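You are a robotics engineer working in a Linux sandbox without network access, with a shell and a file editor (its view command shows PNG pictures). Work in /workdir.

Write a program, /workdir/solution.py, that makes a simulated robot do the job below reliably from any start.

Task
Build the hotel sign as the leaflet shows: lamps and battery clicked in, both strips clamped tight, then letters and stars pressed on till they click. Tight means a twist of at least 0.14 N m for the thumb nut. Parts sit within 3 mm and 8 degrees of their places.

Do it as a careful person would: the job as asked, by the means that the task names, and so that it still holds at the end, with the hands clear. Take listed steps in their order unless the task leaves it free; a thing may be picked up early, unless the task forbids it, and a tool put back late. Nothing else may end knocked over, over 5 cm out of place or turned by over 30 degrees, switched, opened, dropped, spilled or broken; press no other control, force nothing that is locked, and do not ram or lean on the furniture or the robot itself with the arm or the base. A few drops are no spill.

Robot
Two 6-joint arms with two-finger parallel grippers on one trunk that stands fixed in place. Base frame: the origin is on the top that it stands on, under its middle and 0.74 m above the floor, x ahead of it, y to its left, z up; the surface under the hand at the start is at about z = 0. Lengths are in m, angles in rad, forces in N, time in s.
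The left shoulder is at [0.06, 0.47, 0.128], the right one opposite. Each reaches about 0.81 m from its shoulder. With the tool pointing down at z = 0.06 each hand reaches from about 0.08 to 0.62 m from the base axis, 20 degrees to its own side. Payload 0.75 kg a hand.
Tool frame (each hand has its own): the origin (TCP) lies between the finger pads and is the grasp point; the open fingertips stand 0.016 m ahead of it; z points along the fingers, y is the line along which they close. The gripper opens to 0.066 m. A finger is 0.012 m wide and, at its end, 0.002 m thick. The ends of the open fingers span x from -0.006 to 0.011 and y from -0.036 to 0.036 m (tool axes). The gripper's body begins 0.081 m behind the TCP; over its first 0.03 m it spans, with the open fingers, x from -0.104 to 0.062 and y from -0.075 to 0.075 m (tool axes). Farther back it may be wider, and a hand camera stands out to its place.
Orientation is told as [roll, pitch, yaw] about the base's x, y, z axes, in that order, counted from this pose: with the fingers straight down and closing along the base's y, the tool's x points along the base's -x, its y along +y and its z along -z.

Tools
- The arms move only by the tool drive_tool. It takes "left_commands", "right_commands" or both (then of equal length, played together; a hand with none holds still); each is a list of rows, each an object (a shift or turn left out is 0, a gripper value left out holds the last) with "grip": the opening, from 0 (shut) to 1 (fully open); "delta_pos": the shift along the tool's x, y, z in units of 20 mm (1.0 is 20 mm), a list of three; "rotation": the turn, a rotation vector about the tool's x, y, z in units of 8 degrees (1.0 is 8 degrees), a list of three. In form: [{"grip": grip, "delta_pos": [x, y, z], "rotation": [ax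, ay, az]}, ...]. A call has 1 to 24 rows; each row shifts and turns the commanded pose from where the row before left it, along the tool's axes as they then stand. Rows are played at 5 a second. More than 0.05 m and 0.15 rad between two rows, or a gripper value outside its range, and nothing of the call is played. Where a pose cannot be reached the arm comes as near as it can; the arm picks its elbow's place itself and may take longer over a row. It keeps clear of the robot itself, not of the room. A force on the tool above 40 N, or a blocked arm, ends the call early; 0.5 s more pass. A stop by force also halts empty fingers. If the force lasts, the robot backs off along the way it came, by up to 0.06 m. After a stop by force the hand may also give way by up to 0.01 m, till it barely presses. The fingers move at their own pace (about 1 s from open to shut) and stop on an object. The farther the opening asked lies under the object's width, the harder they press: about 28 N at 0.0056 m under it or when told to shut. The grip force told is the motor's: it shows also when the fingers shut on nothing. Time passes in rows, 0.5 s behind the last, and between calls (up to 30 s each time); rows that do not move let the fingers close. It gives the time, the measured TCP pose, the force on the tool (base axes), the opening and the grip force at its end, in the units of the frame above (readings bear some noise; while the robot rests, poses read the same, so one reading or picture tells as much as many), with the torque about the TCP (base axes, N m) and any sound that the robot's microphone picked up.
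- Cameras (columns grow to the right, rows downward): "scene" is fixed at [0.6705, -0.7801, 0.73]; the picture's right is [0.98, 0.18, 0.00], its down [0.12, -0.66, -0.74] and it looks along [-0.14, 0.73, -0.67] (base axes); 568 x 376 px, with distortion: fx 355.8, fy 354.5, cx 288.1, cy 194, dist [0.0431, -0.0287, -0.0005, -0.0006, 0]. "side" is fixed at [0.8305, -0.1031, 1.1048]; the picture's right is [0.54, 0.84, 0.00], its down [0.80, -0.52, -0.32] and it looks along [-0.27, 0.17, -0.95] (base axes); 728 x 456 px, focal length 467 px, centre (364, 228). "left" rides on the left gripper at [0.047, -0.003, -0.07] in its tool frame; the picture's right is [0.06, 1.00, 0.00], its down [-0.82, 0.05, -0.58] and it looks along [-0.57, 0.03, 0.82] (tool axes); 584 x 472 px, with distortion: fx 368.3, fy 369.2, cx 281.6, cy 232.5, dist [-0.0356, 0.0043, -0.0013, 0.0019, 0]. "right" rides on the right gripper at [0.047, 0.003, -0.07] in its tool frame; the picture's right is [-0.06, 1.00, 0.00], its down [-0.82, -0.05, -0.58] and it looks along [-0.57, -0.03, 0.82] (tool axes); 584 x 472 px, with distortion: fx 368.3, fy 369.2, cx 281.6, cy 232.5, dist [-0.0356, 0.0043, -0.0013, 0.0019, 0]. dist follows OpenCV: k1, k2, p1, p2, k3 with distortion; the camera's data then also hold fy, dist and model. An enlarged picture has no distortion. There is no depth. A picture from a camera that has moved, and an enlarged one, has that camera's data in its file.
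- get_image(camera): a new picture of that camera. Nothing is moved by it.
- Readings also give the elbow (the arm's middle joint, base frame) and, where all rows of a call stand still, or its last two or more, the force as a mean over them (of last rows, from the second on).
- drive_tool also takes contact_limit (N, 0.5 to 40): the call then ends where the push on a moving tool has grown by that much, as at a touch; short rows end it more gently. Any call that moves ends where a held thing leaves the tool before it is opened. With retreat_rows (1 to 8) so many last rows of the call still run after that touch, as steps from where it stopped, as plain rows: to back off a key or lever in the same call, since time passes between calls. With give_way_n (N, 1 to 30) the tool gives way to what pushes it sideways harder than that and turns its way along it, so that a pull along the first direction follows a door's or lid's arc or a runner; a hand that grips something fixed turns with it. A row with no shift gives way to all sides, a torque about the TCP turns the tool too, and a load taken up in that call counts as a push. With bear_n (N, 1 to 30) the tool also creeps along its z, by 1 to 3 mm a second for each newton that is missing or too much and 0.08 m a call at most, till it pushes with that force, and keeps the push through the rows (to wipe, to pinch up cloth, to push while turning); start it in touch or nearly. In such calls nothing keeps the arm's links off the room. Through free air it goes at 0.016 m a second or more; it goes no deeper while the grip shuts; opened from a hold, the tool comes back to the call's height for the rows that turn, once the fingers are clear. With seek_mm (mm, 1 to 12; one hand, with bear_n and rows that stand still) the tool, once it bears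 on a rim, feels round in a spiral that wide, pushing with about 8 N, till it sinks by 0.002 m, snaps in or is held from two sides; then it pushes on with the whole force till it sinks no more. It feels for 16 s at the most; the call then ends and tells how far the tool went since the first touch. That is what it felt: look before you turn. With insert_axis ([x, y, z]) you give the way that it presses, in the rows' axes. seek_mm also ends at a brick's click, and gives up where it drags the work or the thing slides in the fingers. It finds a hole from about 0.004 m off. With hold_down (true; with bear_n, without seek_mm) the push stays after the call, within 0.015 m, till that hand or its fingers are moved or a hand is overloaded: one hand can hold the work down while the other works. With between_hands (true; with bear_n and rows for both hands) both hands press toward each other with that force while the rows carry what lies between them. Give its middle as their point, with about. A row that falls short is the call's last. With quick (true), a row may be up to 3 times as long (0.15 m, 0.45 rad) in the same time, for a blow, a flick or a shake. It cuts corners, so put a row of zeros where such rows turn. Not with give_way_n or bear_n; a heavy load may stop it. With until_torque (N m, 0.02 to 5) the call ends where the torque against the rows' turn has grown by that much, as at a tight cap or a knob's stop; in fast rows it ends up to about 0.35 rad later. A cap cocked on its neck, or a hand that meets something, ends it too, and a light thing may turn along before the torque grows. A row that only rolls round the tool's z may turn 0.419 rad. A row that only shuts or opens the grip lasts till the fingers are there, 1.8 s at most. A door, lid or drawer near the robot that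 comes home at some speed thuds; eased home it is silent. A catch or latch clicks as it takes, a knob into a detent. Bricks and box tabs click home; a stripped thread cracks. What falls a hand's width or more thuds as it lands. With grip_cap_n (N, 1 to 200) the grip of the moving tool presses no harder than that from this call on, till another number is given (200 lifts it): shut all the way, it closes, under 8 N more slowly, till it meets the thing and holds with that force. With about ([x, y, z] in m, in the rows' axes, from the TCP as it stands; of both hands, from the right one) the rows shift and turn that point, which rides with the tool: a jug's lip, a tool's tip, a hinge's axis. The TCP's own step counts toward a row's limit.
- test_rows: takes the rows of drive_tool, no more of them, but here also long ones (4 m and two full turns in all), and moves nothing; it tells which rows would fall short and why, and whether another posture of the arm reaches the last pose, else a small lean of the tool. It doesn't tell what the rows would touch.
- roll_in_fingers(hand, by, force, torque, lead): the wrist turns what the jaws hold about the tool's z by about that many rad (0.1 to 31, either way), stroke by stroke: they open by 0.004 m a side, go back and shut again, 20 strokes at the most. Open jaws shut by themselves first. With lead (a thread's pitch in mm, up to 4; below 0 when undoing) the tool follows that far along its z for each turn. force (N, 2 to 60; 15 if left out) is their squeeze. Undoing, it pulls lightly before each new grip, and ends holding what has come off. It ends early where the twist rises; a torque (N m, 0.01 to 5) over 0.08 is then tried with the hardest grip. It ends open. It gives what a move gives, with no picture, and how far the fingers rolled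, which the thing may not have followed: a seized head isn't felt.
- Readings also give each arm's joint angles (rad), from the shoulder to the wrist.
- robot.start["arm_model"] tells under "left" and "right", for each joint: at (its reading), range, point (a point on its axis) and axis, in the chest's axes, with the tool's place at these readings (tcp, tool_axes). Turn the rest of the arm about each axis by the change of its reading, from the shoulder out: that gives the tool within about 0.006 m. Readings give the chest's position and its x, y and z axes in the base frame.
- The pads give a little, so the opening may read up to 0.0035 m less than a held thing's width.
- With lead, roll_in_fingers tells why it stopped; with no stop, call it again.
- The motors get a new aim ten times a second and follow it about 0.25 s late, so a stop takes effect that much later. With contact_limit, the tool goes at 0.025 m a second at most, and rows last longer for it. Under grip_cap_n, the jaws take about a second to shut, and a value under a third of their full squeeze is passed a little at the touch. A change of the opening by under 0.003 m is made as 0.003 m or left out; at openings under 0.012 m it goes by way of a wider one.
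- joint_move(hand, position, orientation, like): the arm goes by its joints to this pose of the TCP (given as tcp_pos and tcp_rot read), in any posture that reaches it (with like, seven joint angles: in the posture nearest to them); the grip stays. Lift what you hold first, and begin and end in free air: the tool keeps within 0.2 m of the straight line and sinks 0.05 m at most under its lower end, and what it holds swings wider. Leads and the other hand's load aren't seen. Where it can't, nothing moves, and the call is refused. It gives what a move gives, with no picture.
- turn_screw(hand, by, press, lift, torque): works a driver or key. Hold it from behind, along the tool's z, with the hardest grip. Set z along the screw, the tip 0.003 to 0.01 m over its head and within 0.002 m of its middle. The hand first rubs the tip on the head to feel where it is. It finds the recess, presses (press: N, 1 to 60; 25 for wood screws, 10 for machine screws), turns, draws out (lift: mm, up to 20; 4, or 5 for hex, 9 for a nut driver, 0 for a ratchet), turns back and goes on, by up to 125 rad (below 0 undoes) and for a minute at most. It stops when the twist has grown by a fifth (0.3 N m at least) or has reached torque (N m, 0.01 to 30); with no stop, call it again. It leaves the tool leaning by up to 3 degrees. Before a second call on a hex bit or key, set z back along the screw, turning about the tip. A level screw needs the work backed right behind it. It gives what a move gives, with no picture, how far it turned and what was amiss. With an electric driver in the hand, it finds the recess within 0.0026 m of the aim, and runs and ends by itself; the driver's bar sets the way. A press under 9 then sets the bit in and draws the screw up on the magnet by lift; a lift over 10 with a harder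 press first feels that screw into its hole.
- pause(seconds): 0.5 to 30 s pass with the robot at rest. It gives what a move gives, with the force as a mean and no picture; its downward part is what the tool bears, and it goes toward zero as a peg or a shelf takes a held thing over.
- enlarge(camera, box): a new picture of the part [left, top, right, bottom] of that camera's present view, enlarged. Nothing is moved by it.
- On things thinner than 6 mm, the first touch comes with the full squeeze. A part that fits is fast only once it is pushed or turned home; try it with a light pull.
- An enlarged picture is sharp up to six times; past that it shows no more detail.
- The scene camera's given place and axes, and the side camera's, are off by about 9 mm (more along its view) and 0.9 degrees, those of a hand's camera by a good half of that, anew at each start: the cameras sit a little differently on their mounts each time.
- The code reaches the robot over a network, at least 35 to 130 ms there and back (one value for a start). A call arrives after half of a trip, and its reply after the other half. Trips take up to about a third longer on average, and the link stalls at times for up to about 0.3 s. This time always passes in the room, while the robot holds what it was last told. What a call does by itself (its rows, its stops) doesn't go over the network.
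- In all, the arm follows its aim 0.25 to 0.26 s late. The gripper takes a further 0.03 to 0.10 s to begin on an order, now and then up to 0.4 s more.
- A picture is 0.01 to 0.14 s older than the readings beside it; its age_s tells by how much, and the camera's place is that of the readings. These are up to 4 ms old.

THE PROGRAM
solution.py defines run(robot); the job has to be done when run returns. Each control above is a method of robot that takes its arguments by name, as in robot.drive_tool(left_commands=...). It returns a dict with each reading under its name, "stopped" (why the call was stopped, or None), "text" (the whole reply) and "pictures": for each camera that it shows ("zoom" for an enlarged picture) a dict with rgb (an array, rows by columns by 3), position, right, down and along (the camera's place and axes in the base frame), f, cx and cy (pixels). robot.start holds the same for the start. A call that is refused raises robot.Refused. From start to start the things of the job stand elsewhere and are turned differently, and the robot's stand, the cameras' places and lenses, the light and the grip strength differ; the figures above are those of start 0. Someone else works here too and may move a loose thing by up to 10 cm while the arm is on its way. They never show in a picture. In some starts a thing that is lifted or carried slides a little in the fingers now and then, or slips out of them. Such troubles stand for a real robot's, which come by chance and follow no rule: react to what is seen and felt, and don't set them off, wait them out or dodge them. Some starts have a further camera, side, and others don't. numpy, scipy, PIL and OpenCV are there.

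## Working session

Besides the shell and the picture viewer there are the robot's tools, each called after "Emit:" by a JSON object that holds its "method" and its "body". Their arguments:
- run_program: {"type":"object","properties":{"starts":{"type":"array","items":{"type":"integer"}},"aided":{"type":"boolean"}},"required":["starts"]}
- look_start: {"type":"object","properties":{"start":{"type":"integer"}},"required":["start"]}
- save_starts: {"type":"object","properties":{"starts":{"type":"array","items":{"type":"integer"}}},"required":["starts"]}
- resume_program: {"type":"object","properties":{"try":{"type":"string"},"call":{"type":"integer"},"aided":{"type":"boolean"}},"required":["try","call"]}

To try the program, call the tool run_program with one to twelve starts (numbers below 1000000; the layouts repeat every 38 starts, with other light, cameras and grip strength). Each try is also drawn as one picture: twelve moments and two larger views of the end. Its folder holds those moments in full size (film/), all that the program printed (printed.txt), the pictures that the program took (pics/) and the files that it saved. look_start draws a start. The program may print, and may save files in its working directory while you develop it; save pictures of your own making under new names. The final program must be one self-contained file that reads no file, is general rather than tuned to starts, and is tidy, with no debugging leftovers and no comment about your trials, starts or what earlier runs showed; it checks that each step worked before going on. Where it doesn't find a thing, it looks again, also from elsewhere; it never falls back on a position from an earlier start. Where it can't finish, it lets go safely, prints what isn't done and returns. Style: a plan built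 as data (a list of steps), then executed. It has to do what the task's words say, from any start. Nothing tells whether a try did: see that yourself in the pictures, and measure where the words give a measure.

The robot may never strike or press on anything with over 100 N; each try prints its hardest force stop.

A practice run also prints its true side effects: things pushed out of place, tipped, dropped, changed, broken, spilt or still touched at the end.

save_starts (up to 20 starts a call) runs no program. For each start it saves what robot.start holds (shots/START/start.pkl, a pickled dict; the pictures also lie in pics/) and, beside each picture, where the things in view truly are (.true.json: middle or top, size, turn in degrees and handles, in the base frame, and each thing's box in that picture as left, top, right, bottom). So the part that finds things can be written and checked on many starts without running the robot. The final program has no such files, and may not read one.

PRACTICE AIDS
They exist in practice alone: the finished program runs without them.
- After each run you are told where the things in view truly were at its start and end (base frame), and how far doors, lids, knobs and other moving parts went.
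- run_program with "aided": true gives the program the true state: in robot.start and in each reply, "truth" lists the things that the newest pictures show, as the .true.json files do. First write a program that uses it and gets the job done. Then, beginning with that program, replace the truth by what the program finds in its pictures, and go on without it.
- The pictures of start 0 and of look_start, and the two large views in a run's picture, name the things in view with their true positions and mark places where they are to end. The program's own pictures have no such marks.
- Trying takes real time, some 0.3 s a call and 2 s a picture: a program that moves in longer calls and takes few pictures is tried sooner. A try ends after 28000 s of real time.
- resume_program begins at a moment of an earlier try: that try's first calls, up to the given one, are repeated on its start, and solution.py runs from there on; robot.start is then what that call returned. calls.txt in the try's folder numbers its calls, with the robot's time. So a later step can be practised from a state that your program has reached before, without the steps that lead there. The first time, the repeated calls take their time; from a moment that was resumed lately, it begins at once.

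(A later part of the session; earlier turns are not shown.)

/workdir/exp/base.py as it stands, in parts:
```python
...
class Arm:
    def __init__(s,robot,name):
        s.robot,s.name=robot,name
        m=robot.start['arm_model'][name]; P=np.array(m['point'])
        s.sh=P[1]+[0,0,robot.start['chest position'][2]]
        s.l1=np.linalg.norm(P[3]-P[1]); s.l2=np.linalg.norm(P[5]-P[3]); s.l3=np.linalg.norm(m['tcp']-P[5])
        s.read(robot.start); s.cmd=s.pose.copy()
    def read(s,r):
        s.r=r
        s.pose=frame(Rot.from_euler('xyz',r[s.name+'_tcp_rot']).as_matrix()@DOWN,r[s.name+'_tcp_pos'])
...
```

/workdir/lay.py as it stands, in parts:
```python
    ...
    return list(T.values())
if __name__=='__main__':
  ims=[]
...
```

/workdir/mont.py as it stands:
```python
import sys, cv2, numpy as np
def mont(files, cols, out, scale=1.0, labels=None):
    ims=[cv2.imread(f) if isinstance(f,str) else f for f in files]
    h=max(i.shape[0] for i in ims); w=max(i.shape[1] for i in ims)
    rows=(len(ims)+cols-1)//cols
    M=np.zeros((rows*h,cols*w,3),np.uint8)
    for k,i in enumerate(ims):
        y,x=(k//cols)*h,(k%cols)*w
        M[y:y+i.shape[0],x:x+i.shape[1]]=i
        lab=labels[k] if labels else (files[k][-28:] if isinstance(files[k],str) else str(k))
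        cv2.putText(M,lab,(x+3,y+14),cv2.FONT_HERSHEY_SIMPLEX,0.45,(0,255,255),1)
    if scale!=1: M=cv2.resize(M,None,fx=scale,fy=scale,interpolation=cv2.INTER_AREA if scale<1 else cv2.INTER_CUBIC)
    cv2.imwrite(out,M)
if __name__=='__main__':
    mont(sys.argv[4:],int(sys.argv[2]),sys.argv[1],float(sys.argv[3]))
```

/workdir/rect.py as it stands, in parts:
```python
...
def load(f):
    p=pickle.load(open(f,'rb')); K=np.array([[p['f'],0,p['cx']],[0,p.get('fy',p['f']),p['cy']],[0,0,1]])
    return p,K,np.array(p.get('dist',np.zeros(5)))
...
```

View /workdir/tmp/m.png

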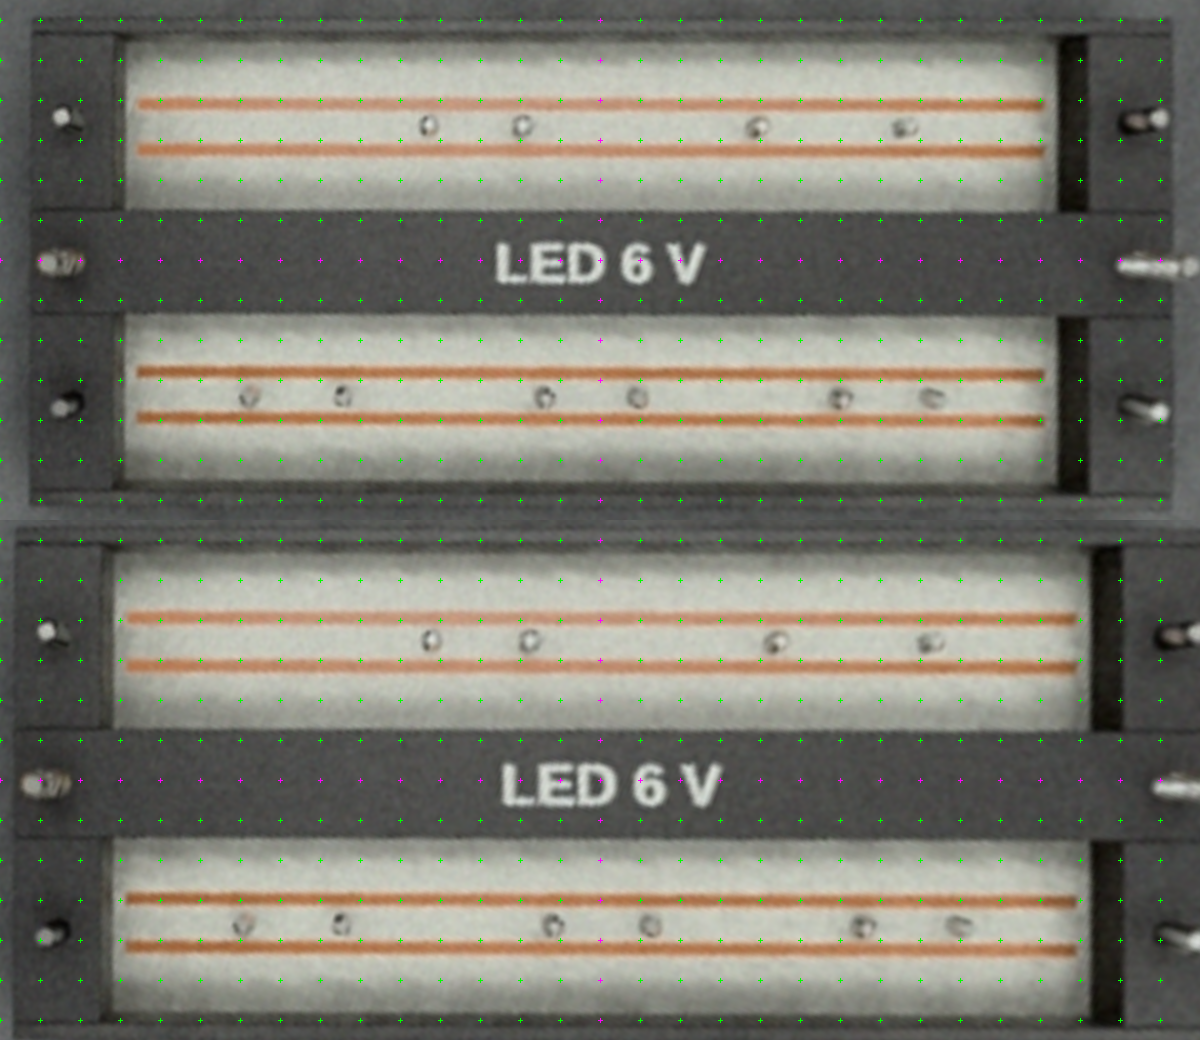

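```bash
cd /workdir; cat > src/a_math.py <<'E'
import math
import numpy as np
import cv2
from scipy.spatial.transform import Rotation

MM = 0.001
DEG = math.pi / 180
UP = np.array([0.0, 0.0, 1.0])
DOWN = np.diag([-1.0, 1.0, -1.0])


# ---------------------------------------------------------------- frames

def rx(a):
    c, s = math.cos(a), math.sin(a)
    return np.array([[1.0, 0, 0], [0, c, -s], [0, s, c]])


def ry(a):
    c, s = math.cos(a), math.sin(a)
    return np.array([[c, 0, s], [0, 1.0, 0], [-s, 0, c]])


def rz(a):
    c, s = math.cos(a), math.sin(a)
    return np.array([[c, -s, 0], [s, c, 0], [0, 0, 1.0]])


def rexp(v):
    return cv2.Rodrigues(np.array(v, float))[0]


def rlog(R):
    return Rotation.from_matrix(R).as_rotvec()


def frame(R=None, p=(0, 0, 0)):
    T = np.eye(4)
    T[:3, 3] = p
    if R is not None:
        T[:3, :3] = R
    return T


def flat(x, y, z=0.0, yaw=0.0):
    return frame(rz(yaw), (x, y, z))


def inv(T):
    return frame(T[:3, :3].T, -T[:3, :3].T @ T[:3, 3])


def apply(T, P):
    return np.asarray(P, float) @ T[:3, :3].T + T[:3, 3]


def shifted(T, d):
    return frame(T[:3, :3], T[:3, 3] + d)


def nudge(d):
    return frame(rexp(d[3:]), d[:3])


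def offset(A, B):
    """Shift and turn that lead from frame A to frame B, in A's axes."""
    D = inv(A) @ B
    return np.r_[D[:3, 3], rlog(D[:3, :3])]


def norm(v):
    return float(np.linalg.norm(v))


def unit(v):
    return v / np.maximum(np.linalg.norm(v, axis=-1, keepdims=True), 1e-12)


def wrap(a, period=2 * math.pi):
    return (a + period / 2) % period - period / 2


def yaw_of(T):
    return math.atan2(T[1, 0] - T[0, 1], T[0, 0] + T[1, 1])


def tilt_of(T):
    return math.acos(np.clip(T[2, 2], -1, 1))


def spread(shift, turn):
    """Covariance of a pose from its shifts in mm and its turns in degrees."""
    return np.diag(np.r_[np.ones(3) * shift * MM, np.ones(3) * turn * DEG] ** 2)


def skew(v):
    return np.array([[0, -v[2], v[1]], [v[2], 0, -v[0]], [-v[1], v[0], 0]])


def carry(cov, T):
    """Covariance of a frame that is fixed at T in the frame whose covariance is cov."""
    Rt = T[:3, :3].T
    J = np.block([[Rt, -Rt @ skew(T[:3, 3])], [np.zeros((3, 3)), Rt]])
    return J @ cov @ J.T

E
cat > src/b_shape.py <<'E'

# ---------------------------------------------------------------- shapes

# How the colour changes from outside an edge to inside it; ANY takes every change.
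ANY = (0, 0, 0)
DARK = (-0.45, -0.45, -0.45)
LIGHT = (0.45, 0.45, 0.45)
RED = (0.8, -0.9, 0)
PINK = (0.6, -1.2, -0.6)
WHITE = (-0.15, 0.2, 0.9)
YELLOW = (0.5, 0.4, -1.1)
ORANGE = (0.4, -0.3, -0.8)
BLUE = (-0.8, -0.2, 0.8)


def box(x0, x1, y0, y1, radius=0.0):
    corners = np.array([(x1, y0), (x1, y1), (x0, y1), (x0, y0)], float)
    if not radius:
        return corners
    inward = np.array([(-1, 1), (-1, -1), (1, -1), (1, 1)]) * radius
    angles = [np.linspace(k - 1, k, 4) * math.pi / 2 for k in range(4)]
    return np.vstack([c + i + radius * np.c_[np.cos(a), np.sin(a)]
                      for c, i, a in zip(corners, inward, angles)])


def ring(x, y, radius, n=12, inner=None, phase=math.pi / 2):
    a = phase + np.arange(n) * 2 * math.pi / n
    r = np.where(np.arange(n) % 2, inner or radius, radius)
    return np.c_[x + r * np.cos(a), y + r * np.sin(a)]


class Shape:
    """The edges of a thing made of upright prisms and flat prints. It is drawn in mm,
    with outlines running counter-clockwise and holes clockwise."""

    CELL = 0.5 * MM

    def __init__(self, step=1.5):
        self.step, self.rows, self.solids = step, [], []

    def edge(self, a, b, face, other, colour, crease=0.0, printed=False, weight=1.0, step=None):
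        a, b = np.array(a, float), np.array(b, float)
        length = norm(b - a)
        n = max(1, round(length / (step or self.step)))
        for t in (np.arange(n) + 0.5) / n:
            self.rows.append(np.r_[(a + t * (b - a)) * MM, (b - a) / length, face, other, colour,
                                   crease, printed, weight])

    @staticmethod
    def sides(outline):
        for a, b in zip(outline, np.roll(outline, -1, 0)):
            yield a, b, unit(np.array([b[1] - a[1], a[0] - b[0], 0.0]))

    def mark(self, outline, z, colour, weight=1.0, step=None):
        for a, b, out in self.sides(np.array(outline, float)):
            self.edge((*a, z), (*b, z), UP, out, colour, printed=True, weight=weight, step=step)
        return self

    def prism(self, outline, z0, z1, colour, crease=0.5, foot=1.0, weight=1.0, step=None):
        outline = np.array(outline, float)
        sides = list(self.sides(outline))
        for (a, b, out), (_, c, nxt) in zip(sides, sides[1:] + sides[:1]):
            self.edge((*a, z1), (*b, z1), UP, out, colour, crease, weight=weight, step=step)
            if foot:
                self.edge((*a, z0), (*b, z0), -UP, out, colour, weight=weight * foot, step=step)
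            if np.cross(out, nxt)[2] > 0:
                sharp = 0.6 * crease * (out @ nxt < 0.5)
                self.edge((*b, z0), (*b, z1), out, nxt, colour, sharp, weight=weight, step=step)
        hole = cv2.contourArea(outline.astype(np.float32), oriented=True) < 0
        return self.solid(outline, z0 if hole else z1)

    def solid(self, outline, z):
        self.solids.append((np.array(outline, float) * MM, z * MM))
        return self

    def add(self, other, T):
        R = T[:3, :3]
        for r in other.rows:
            self.rows.append(np.r_[apply(T, r[:3]), (r[3:12].reshape(3, 3) @ R.T).ravel(), r[12:]])
        self.solids += [(o @ R[:2, :2].T + T[:2, 3], z + T[2, 3]) for o, z in other.solids]
        return self

    def done(self):
        r = np.array(self.rows)
        self.point, self.along, self.face, self.other, self.colour = np.split(r[:, :15], 5, 1)
        self.crease, self.printed, self.weight = r[:, 15], r[:, 16] > 0, r[:, 17]
        corners = np.vstack([o for o, _ in self.solids])
        self.low, self.high = corners.min(0), corners.max(0)
        self.top = max(z for _, z in self.solids)
        self.corner = self.low - 2 * self.CELL
        size = np.ceil((self.high - self.corner) / self.CELL).astype(int) + 3
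        self.height = np.full(size[::-1], -1.0, np.float32)
        for outline, z in self.solids:
            cells = np.round((outline - self.corner) / self.CELL * 16).astype(np.int32)
            cv2.fillPoly(self.height, [cells], float(z), shift=4)
        self.height = cv2.erode(self.height, np.ones((3, 3)))
        return self

    def height_at(self, P):
        ij = np.round((P[..., :2] - self.corner) / self.CELL).astype(int)
        ij = np.clip(ij, 0, np.array(self.height.shape[::-1]) - 1)
        return self.height[ij[..., 1], ij[..., 0]]

    def seen_from(self, eye):
        """Indices, expected colour changes and weights of the edge points that an eye sees."""
        ray = unit(eye - self.point)
        a, b = (ray * self.face).sum(1), (ray * self.other).sum(1)
        outline = ((a > 0) != (b > 0)) | self.printed
        weight = self.weight * np.where(outline, 1.0, self.crease * (a > 0.08) * (b > 0.08))
        weight[self.printed & (a < 0.1)] = 0
        index = np.flatnonzero(weight > 0)
        ray, start = ray[index], self.point[index] + 0.2 * MM * (self.face + self.other)[index]
        length = np.clip((self.top - start[:, 2]) / np.maximum(ray[:, 2], 0.2), 0, None)
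        path = start[:, None] + ray[:, None] * (length[:, None] * np.linspace(0.03, 1, 24) ** 1.3)[..., None]
        index = index[(self.height_at(path) < path[..., 2] + 0.3 * MM).all(1)]
        return index, self.colour[index] * outline[index, None], weight[index]

E
cat > src/c_view.py <<'E'

# ---------------------------------------------------------------- pictures

class Fit:
    """A pose found in a picture, its covariance and the share of its edges that were there."""

    def __init__(self, pose, cov, support=0.0, count=0):
        self.pose, self.cov, self.support, self.count = pose, cov, support, count


class View:
    """A picture without distortion, its camera's frame, and a mask of what may be used."""

    def __init__(self, picture, camera=None):
        rgb = np.ascontiguousarray(picture["rgb"])
        self.f = np.array([picture["f"], picture.get("fy", picture["f"])])
        self.c = np.array([picture["cx"], picture["cy"]])
        self.size = np.array(rgb.shape[1::-1])
        self.free = np.ones(rgb.shape[:2], np.uint8)
        if np.any(picture.get("dist", 0)):
            K = np.array([[self.f[0], 0, self.c[0]], [0, self.f[1], self.c[1]], [0, 0, 1]])
            maps = cv2.initUndistortRectifyMap(K, np.array(picture["dist"], float), None, K,
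                                               tuple(self.size), cv2.CV_32FC1)
            rgb = cv2.remap(rgb, *maps, cv2.INTER_CUBIC, borderMode=cv2.BORDER_REPLICATE)
            self.free = cv2.remap(self.free, *maps, cv2.INTER_NEAREST)
        self.free = cv2.erode(self.free, np.ones((5, 5)), borderValue=0)
        self.rgb = cv2.GaussianBlur(rgb.astype(np.float32), (0, 0), 0.7)
        self.camera = self.told(picture) if camera is None else camera

    @staticmethod
    def told(picture):
        u, _, v = np.linalg.svd(np.c_[picture["right"], picture["down"], picture["along"]])
        return frame(u @ v, picture["position"])

    def pixels(self, P, T=np.eye(4)):
        C = apply(inv(self.camera) @ T, P)
        return C[..., :2] / np.maximum(C[..., 2:], 0.004) * self.f + self.c

    def on_plane(self, uv, z):
        uv = np.asarray(uv, float)
        ray = np.concatenate([(uv - self.c) / self.f, np.ones(uv.shape[:-1] + (1,))], -1) @ self.camera[:3, :3].T
        return self.camera[:3, 3] + ray * ((z - self.camera[2, 3]) / np.minimum(ray[..., 2:], -0.02))

    def sample(self, uv, image=None):
        image = self.rgb if image is None else image
        uv = np.asarray(uv, np.float32)
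        out = cv2.remap(image, uv.reshape(len(uv), -1, 2), None, cv2.INTER_LINEAR, borderMode=cv2.BORDER_REPLICATE)
        return out.reshape(uv.shape[:-1] + image.shape[2:])

    def usable(self, uv):
        ij = np.clip(np.round(uv).astype(int), 0, self.size - 1)
        return self.free[ij[..., 1], ij[..., 0]] > 0

    def edges(self, shape, T):
        """The edge points of a shape at pose T that show: place, pixel, inward normal,
        expected colour change, weight, and how a change of pose moves each along its normal."""
        M = inv(self.camera) @ T
        index, colour, weight = shape.seen_from(inv(M)[:3, 3])
        C = apply(M, shape.point[index])
        uv = self.pixels(shape.point[index], T)
        keep = (C[:, 2] > 0.02) & self.usable(uv)
        index, colour, weight, C, uv = index[keep], colour[keep], weight[keep], C[keep], uv[keep]
        P = shape.point[index]
        plane = unit(np.cross(C, shape.along[index] @ M[:3, :3].T))
        outward = np.where(shape.printed[index, None], 0, shape.face[index]) + shape.other[index]
        plane *= -np.sign((plane * (outward @ M[:3, :3].T)).sum(1, keepdims=True) + 1e-12)
        normal = unit(plane[:, :2] / self.f)
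        slope = normal * self.f
        pull = np.c_[slope, -(slope * C[:, :2]).sum(1) / C[:, 2]] / C[:, 2:] @ M[:3, :3]
        return P, uv, normal, colour, weight, np.c_[pull, np.cross(P, pull)]

    def response(self, uv, normal, colour, reach):
        """Strength of the expected edge at whole pixels up to reach along each normal."""
        steps = np.arange(-reach - 1, reach + 2)[None, :, None] * normal[:, None] + uv[:, None]
        aside = normal[:, None, ::-1] * [1, -1]
        profile = sum(self.sample(steps + k * aside) for k in (-1.2, 0, 1.2)) / 3
        change = (profile[:, 2:] - profile[:, :-2]) / 2
        signed = (change * colour[:, None]).sum(2)
        strength = np.where(colour.any(1)[:, None], signed, 0.75 * np.linalg.norm(change, axis=2))
        return np.maximum(strength, 0) * self.usable(steps[:, 1:-1])

    def match(self, uv, normal, colour, reach):
        """Distance along each normal to the likeliest edge, and how clear that edge is (0 to 1)."""
        r = self.response(uv, normal, colour, math.ceil(reach) + 1)
        left, mid, right = r[:, :-2], r[:, 1:-1], r[:, 2:]
        where = np.arange(mid.shape[1]) - mid.shape[1] // 2
        where = where + np.clip(0.5 * (right - left) / np.maximum(2 * mid - left - right, 1e-6), -0.5, 0.5)
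        merit = (mid >= left) * (mid >= right) * np.sqrt(mid) * np.exp(-0.9 * (where / reach) ** 2)
        best = (np.arange(len(r)), merit.argmax(1))
        return where[best], np.clip((mid[best] - 1.5) / 6, 0, 1) * (merit[best] > 0)

    def fit(self, shape, T, cov, reaches=(6, 4, 3, 2, 2), mean=None):
        """Refine the pose T of a shape by its edges; mean and cov tell what is known beforehand."""
        mean = T if mean is None else mean
        prior, info, result = np.linalg.inv(cov), None, Fit(T, cov)
        for reach in reaches:
            _, uv, normal, colour, weight, J = self.edges(shape, T)
            if len(uv) < 12:
                return Fit(T, cov)
            gap, clear = self.match(uv, normal, colour, reach)
            away, d = offset(mean, T), np.zeros(6)
            for width in np.geomspace(reach, max(0.3 * reach, 0.6), 4):
                w = weight * clear / (1 + ((gap - J @ d) / width) ** 2) ** 2
                info = J.T @ (J * w[:, None]) + prior
                d = np.linalg.solve(info, J.T @ (w * gap) - prior @ away)
            T = T @ nudge(d)
            found = clear * np.exp(-0.5 * ((gap - J @ d) / 1.0) ** 2)
            result = Fit(T, np.linalg.inv(info), float(weight @ found / weight.sum()), len(uv))
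        return result

    def slide(self, shape, T, cov, tries=3000, keep=1):
        """The poses among many drawn from cov whose edges agree best with the picture."""
        _, uv, normal, colour, weight, J = self.edges(shape, T)
        if len(uv) < 12:
            return [T]
        pick = np.linspace(0, len(uv) - 1, min(len(uv), 400)).astype(int)
        uv, normal, colour, weight, J = uv[pick], normal[pick], colour[pick], weight[pick], J[pick]
        root = np.linalg.cholesky(cov)
        moves = (J @ root).astype(np.float32)
        scale = float(np.median(np.linalg.norm(moves, axis=1)))
        reach = int(np.clip(3.5 * scale, 6, 70))
        table = np.minimum(self.response(uv, normal, colour, reach), 14) * weight[:, None]
        table = np.pad(table, ((0, 0), (1, 1))).astype(np.float32)
        rows, chance = np.arange(len(uv)) * table.shape[1], np.random.default_rng(1)
        pool, size = np.zeros((1, 6), np.float32), 1.2
        while True:
            blur = max(0.8, 0.22 * size * scale)
            soft = cv2.GaussianBlur(table, (2 * int(3 * blur) + 1, 1), blur) * math.sqrt(blur)
            drawn = pool[chance.integers(len(pool), size=tries)] + size * chance.standard_normal((tries, 6), np.float32)
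            drawn = np.vstack([pool, drawn])
            cells = np.clip(np.rint(drawn @ moves.T).astype(np.int32) + reach + 1, 0, 2 * reach + 2)
            score = soft.ravel()[cells + rows].mean(1) - 0.01 * (drawn ** 2).sum(1)
            order, chosen = np.argsort(-score)[:300], []
            for k in order:
                if all(np.abs(moves @ (drawn[k] - c)).max() > 2 * blur + 1 for c in chosen):
                    chosen.append(drawn[k])
                    if len(chosen) == 8:
                        break
            pool, size, tries = np.array(chosen), size * 0.4, 1500
            if blur <= 0.8:
                return [T @ nudge(root @ c) for c in pool[:keep]]

    def track(self, shape, T, cov, keep=3):
        """The best fit of a shape that is known to lie within cov of the pose T."""
        prior = np.linalg.inv(cov)
        fits = [self.fit(shape, start, cov, (4, 3, 2, 2), T) for start in self.slide(shape, T, cov, keep=keep)]
        fits.append(self.fit(shape, T, cov))
        return max(fits, key=lambda f: f.support - 0.003 * offset(T, f.pose) @ prior @ offset(T, f.pose))

E
cat > dev.py <<'E'
import pickle, glob, sys, time, json
_ns=globals()
for _f in sorted(glob.glob('/workdir/src/[a-d]_*.py')): exec(compile(open(_f).read(),_f,'exec'),_ns)
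from mont import mont
def draw(v,items,scale=2,crop=None):
    im=cv2.resize(np.clip(v.rgb,0,255).astype(np.uint8)[:,:,::-1],None,fx=scale,fy=scale,interpolation=cv2.INTER_CUBIC)
    m=cv2.resize(v.free,None,fx=scale,fy=scale,interpolation=cv2.INTER_NEAREST)
    cs,_=cv2.findContours(m,cv2.RETR_LIST,cv2.CHAIN_APPROX_SIMPLE); cv2.drawContours(im,cs,-1,(255,120,0),1)
    for shape,T in items:
        _,uv,n,col,w,J=v.edges(shape,T)
        if not len(uv): continue
        gap,clear=v.match(uv,n,col,2)
        for p,g,c in zip(uv,gap,clear):
            x,y=((p+0.5)*scale-0.5).round().astype(int)
            cv2.rectangle(im,(x,y),(x+(scale>1),y+(scale>1)),(0,255,0) if abs(g)<1 and c>0.4 else (255,0,255),-1)
    if crop is not None:
        x,y,r=[int(k*scale) for k in crop]; im=cv2.copyMakeBorder(im,r,r,r,r,0); x=np.clip(x,0,im.shape[1]-2*r); y=np.clip(y,0,im.shape[0]-2*r); im=im[y:y+2*r,x:x+2*r].copy()
    return im
def rectify(v,T,z,xr,yr,res,grid=10):
    xs=np.arange(xr[0],xr[1],res); ys=np.arange(yr[1],yr[0],-res); X,Y=np.meshgrid(xs,ys)
    uv=v.pixels(np.stack([X,Y,0*X+z],-1)*MM,T).astype(np.float32)
    im=np.clip(cv2.remap(v.rgb,uv,None,cv2.INTER_CUBIC),0,255).astype(np.uint8)[:,:,::-1].copy()
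    if grid:
      for x in np.arange(np.ceil(xr[0]/grid)*grid,xr[1],grid):
        for y in np.arange(np.ceil(yr[0]/grid)*grid,yr[1],grid):
            cv2.drawMarker(im,(int(round((x-xr[0])/res)),int(round((yr[1]-y)/res))),(0,200,0) if abs(x)>1e-6 and abs(y)>1e-6 else (255,0,255),cv2.MARKER_CROSS,5,1)
    return im
def pk(f): return pickle.load(open(f,'rb'))
np.set_printoptions(precision=2,suppress=True,linewidth=160)
def six(d): return np.r_[d[:3]/MM,d[3:]/DEG]
E
python3 - <<'E'
from dev import *
ims=[]
for s in [0,1,2,3,4,5]:
    st=pk(f'shots/{s}/start.pkl')
    for h in ['left','right']:
        p=st['pictures'][h]; g=(255*(p['rgb']/255.)**0.5).astype(np.uint8)[:,:,::-1].copy()
        if s<3: ims.append(g)
        print(s,h,p['f'],p['fy'],p['cx'],p['cy'],p['dist'],p['rgb'].shape)
mont(ims,3,'tmp/m.png')
E
```

```text
0 left 368.3 369.2 281.6 232.5 [-0.04  0.   -0.    0.    0.  ] (472, 584, 3)
0 right 368.3 369.2 281.6 232.5 [-0.04  0.   -0.    0.    0.  ] (472, 584, 3)
1 left 368.3 369.2 281.6 232.5 [-0.04  0.   -0.    0.    0.  ] (472, 584, 3)
1 right 368.3 369.2 281.6 232.5 [-0.04  0.   -0.    0.    0.  ] (472, 584, 3)
2 left 368.3 369.2 281.6 232.5 [-0.04  0.   -0.    0.    0.  ] (472, 584, 3)
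2 right 368.3 369.2 281.6 232.5 [-0.04  0.   -0.    0.    0.  ] (472, 584, 3)
3 left 368.3 369.2 281.6 232.5 [-0.04  0.   -0.    0.    0.  ] (472, 584, 3)
3 right 368.3 369.2 281.6 232.5 [-0.04  0.   -0.    0.    0.  ] (472, 584, 3)
4 left 368.3 369.2 281.6 232.5 [-0.04  0.   -0.    0.    0.  ] (472, 584, 3)
4 right 368.3 369.2 281.6 232.5 [-0.04  0.   -0.    0.    0.  ] (472, 584, 3)
5 left 368.3 369.2 281.6 232.5 [-0.04  0.   -0.    0.    0.  ] (472, 584, 3)
5 right 368.3 369.2 281.6 232.5 [-0.04  0.   -0.    0.    0.  ] (472, 584, 3)
```

View /workdir/tmp/m.png

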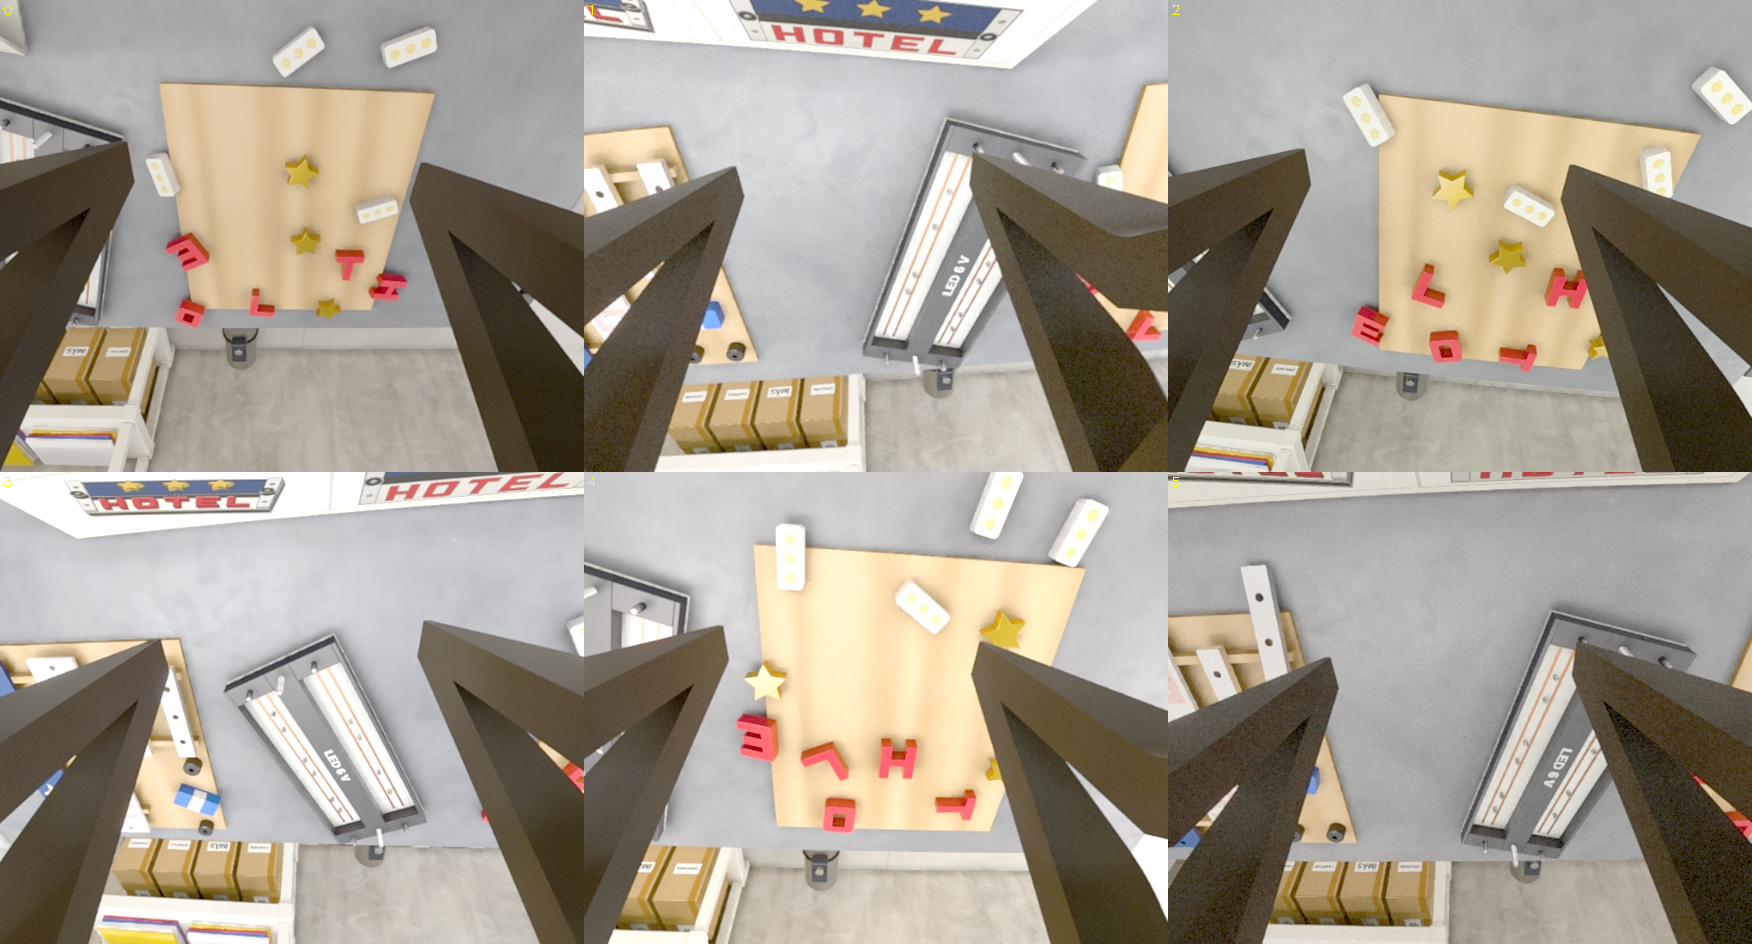

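```bash
cd /workdir; cat > ba.py <<'E'
from dev import *
def rough_mask(v):
    g=v.rgb.max(2); m=(g<52).astype(np.uint8)
    poly=np.zeros_like(m)
    cv2.fillPoly(poly,[np.array([[0,195],[163,132],[175,182],[80,472],[0,472]]),np.array([[584,140],[438,115],[430,165],[584,470]])],1)
    v.free&=1-cv2.dilate(poly,np.ones((5,5)))
    return v
def view(n,run='007_start3'): return rough_mask(View(pk(f'runs/{run}/{n}.pkl')))
def ba(build,dims,free,obs,iters=5,cov=spread(20,8)):
    for it in range(iters):
        S=build(dims); dP=[]
        for k in free:
            d=dict(dims); d[k]+=1e-5; S2=build(d)
            if len(S2.point)!=len(S.point): d[k]-=2e-5; S2=build(d); dP.append((S.point-S2.point)/1e-5)
            else: dP.append((S2.point-S.point)/1e-5)
        dP=np.array(dP); H=np.eye(len(free))*0.3; g=np.zeros(len(free)); sup=[]
        reach=[4,3,2,2,2,2,2,2][it]
        for o in obs:
            v=o[0]; f=v.fit(S,o[1],cov,(reach,reach,2)); o[1]=f.pose; sup.append(f.support)
            P,uv,n,col,w,J=v.edges(S,o[1]); gap,clear=v.match(uv,n,col,reach)
            from scipy.spatial import cKDTree
            idx=cKDTree(S.point).query(P)[1]
            Jd=np.einsum('kni,ni->nk',dP[:,idx],J[:,:3]); w=w*clear/(1+(gap/(0.45*reach))**2)**2
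            A=J.T@(J*w[:,None])+np.linalg.inv(cov); B=J.T@(Jd*w[:,None])
            H+=Jd.T@(Jd*w[:,None])-B.T@np.linalg.solve(A,B); g+=Jd.T@(w*gap)-B.T@np.linalg.solve(A,J.T@(w*gap))
        st=np.linalg.solve(H,g)
        for k,s in zip(free,st): dims[k]+=s
    sd=np.sqrt(np.diag(np.linalg.inv(H)))
    print(' '.join(f'{k}={dims[k]:.2f}({s:.2f})' for k,s in zip(free,sd)),'sup',np.round(sup,2))
    return build(dims)
def case(d):
    s=Shape(3); zf,zt=d['zf'],d['zt']
    s.solid(box(-142,142,-61,61),zt)
    s.prism(box(-d['L'],d['L'],-d['W'],d['W']),d['zb'],zt,DARK,crease=0.2,weight=0.4)
    for sy in(-1,1):
        y0,y1=sorted((sy*d['rib'],sy*d['wall'])); ch=box(-d['end'],d['end'],y0,y1)
        s.prism(ch[::-1],zf,zt,DARK,crease=0.3,foot=0); s.mark(ch,zf,LIGHT)
        for k in(-1,1):
            y=sy*d['row']+k*d['tr']; s.mark(box(-d['tl'],d['tl'],y-d['tw'],y+d['tw']),zf,ORANGE)
    for i,(x,y,h) in enumerate([(-d['lx'],-1,d['lp']),(0,-1,d['lp']),(d['lx'],-1,d['lp']),(d['l4'],1,d['lp']),(d['bx'],1,d['bp'])]):
        for k in(-1,1): s.prism(ring(x+k*h,y*d['row'],d['pr'],10),zf,zf+d['ph'],DARK,crease=0.5,step=1)
    for sx in(-1,1):
        for sy in(-1,1): s.prism(ring(sx*d['dx'],sy*d['dy'],d['dr'],10),zt,d['dz'],ANY,step=1.5)
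        s.prism(ring(sx*d['sx'],0,d['sr'],10),zt,d['sz'],LIGHT,step=1.5)
    return s.done()
CD=dict(zf=6,zt=22,L=142,W=61,zb=2,rib=13,wall=57,end=121,row=35,tr=6,tl=118,tw=1.5,lx=77,lp=12,l4=-30,bx=62,bp=19,pr=2.5,ph=6,dx=131,dy=35,dr=2.5,dz=34,sx=131,sr=3,sz=47)
if __name__=='__main__':
    S=case(CD); T0=flat(0.424,-0.127,0,-106*DEG); obs=[]
    for i in range(10):
        v=view(f'case_{i}'); t=time.time()
        cov=carry(spread(6,2.5),inv(v.camera)@T0)
        f=v.track(S,T0,cov); f=v.track(S,f.pose,spread(2,1.5)); obs.append([v,f.pose])
        print(i,round(f.support,2),f.count,'%.2fs'%(time.time()-t))
    S=ba(case,CD,[k for k in CD if k not in('L','zt')],obs,6)
    for v,T in obs:
        true=T0@inv(T)@v.camera; print('cam err',(true[:3,3]-v.camera[:3,3])/MM,rlog(true[:3,:3]@v.camera[:3,:3].T)/DEG, 'own',six(offset(v.camera,true)))
    pickle.dump([o[1] for o in obs],open('tmp/case_poses.pkl','wb'))
    mont([draw(v,[(S,T)],1) for v,T in obs[1:]],3,'tmp/m.png')
E
python3 ba.py
```

```text
0 0.84 2158 0.37s
1 0.85 2198 0.40s
2 0.79 1053 0.32s
3 0.83 887 0.29s
4 0.83 978 0.27s
5 0.87 1673 0.40s
6 0.87 1391 0.35s
7 0.74 880 0.31s
8 0.77 862 0.30s
9 0.76 990 0.34s
zf=6.28(0.05) W=61.12(0.05) zb=7.32(0.23) rib=12.96(0.02) wall=57.15(0.04) end=121.10(0.06) row=35.00(0.02) tr=6.00(0.01) tl=117.92(0.11) tw=1.53(0.01) lx=75.94(0.05) lp=11.99(0.02) l4=-29.97(0.06) bx=61.97(0.06) bp=18.98(0.04) pr=2.56(0.02) ph=5.34(0.09) dx=130.74(0.07) dy=34.42(0.05) dr=2.45(0.03) dz=34.96(0.13) sx=131.18(0.07) sr=2.88(0.03) sz=46.40(0.15) sup [0.86 0.87 0.87 0.89 0.91 0.92 0.9  0.84 0.83 0.84]
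cam err [ 0.08 15.07 -2.07] [-2.97 -2.65 -1.42] own [ 0.8  11.09 10.38  2.78 -3.15 -0.43]
cam err [-10.24   3.63  -9.43] [-1.91 -2.08 -1.92] own [-10.3    0.85  10.01  -0.41   2.42   2.38]
cam err [ 7.21  1.12 -5.52] [-2.14 -2.63  0.39] own [ 1.56  2.81  8.57 -2.76 -1.43 -1.43]
cam err [-6.92 -2.61 -6.58] [-2.4  -2.62 -0.07] own [-6.79 -1.21  7.11 -2.25  2.25  1.6 ]
cam err [-12.91   5.12  -9.33] [-2.16 -1.62  0.54] own [-13.01   1.92  10.34  -0.75   2.65  -0.02]
cam err [-12.53   4.01  -8.74] [-2.01 -2.17 -0.06] own [-12.44   1.16   9.67  -0.48   2.81   0.81]
cam err [-12.03   4.34  -8.67] [-1.9  -2.41 -0.85] own [-12.24   0.58   9.4   -0.26   2.74   1.6 ]
cam err [ 6.69  3.67 -4.39] [-1.27 -3.44 -0.45] own [ 4.1   1.59  7.62 -3.51 -1.08 -0.4 ]
cam err [ 4.34 14.39 -3.37] [-1.91 -2.7  -0.3 ] own [ 1.64  8.42 12.8   0.68 -2.56 -2.02]
cam err [-8.71 14.4  -1.89] [-2.53 -2.39  0.02] own [-7.17 11.24 10.45  3.39  0.63  0.46]
```

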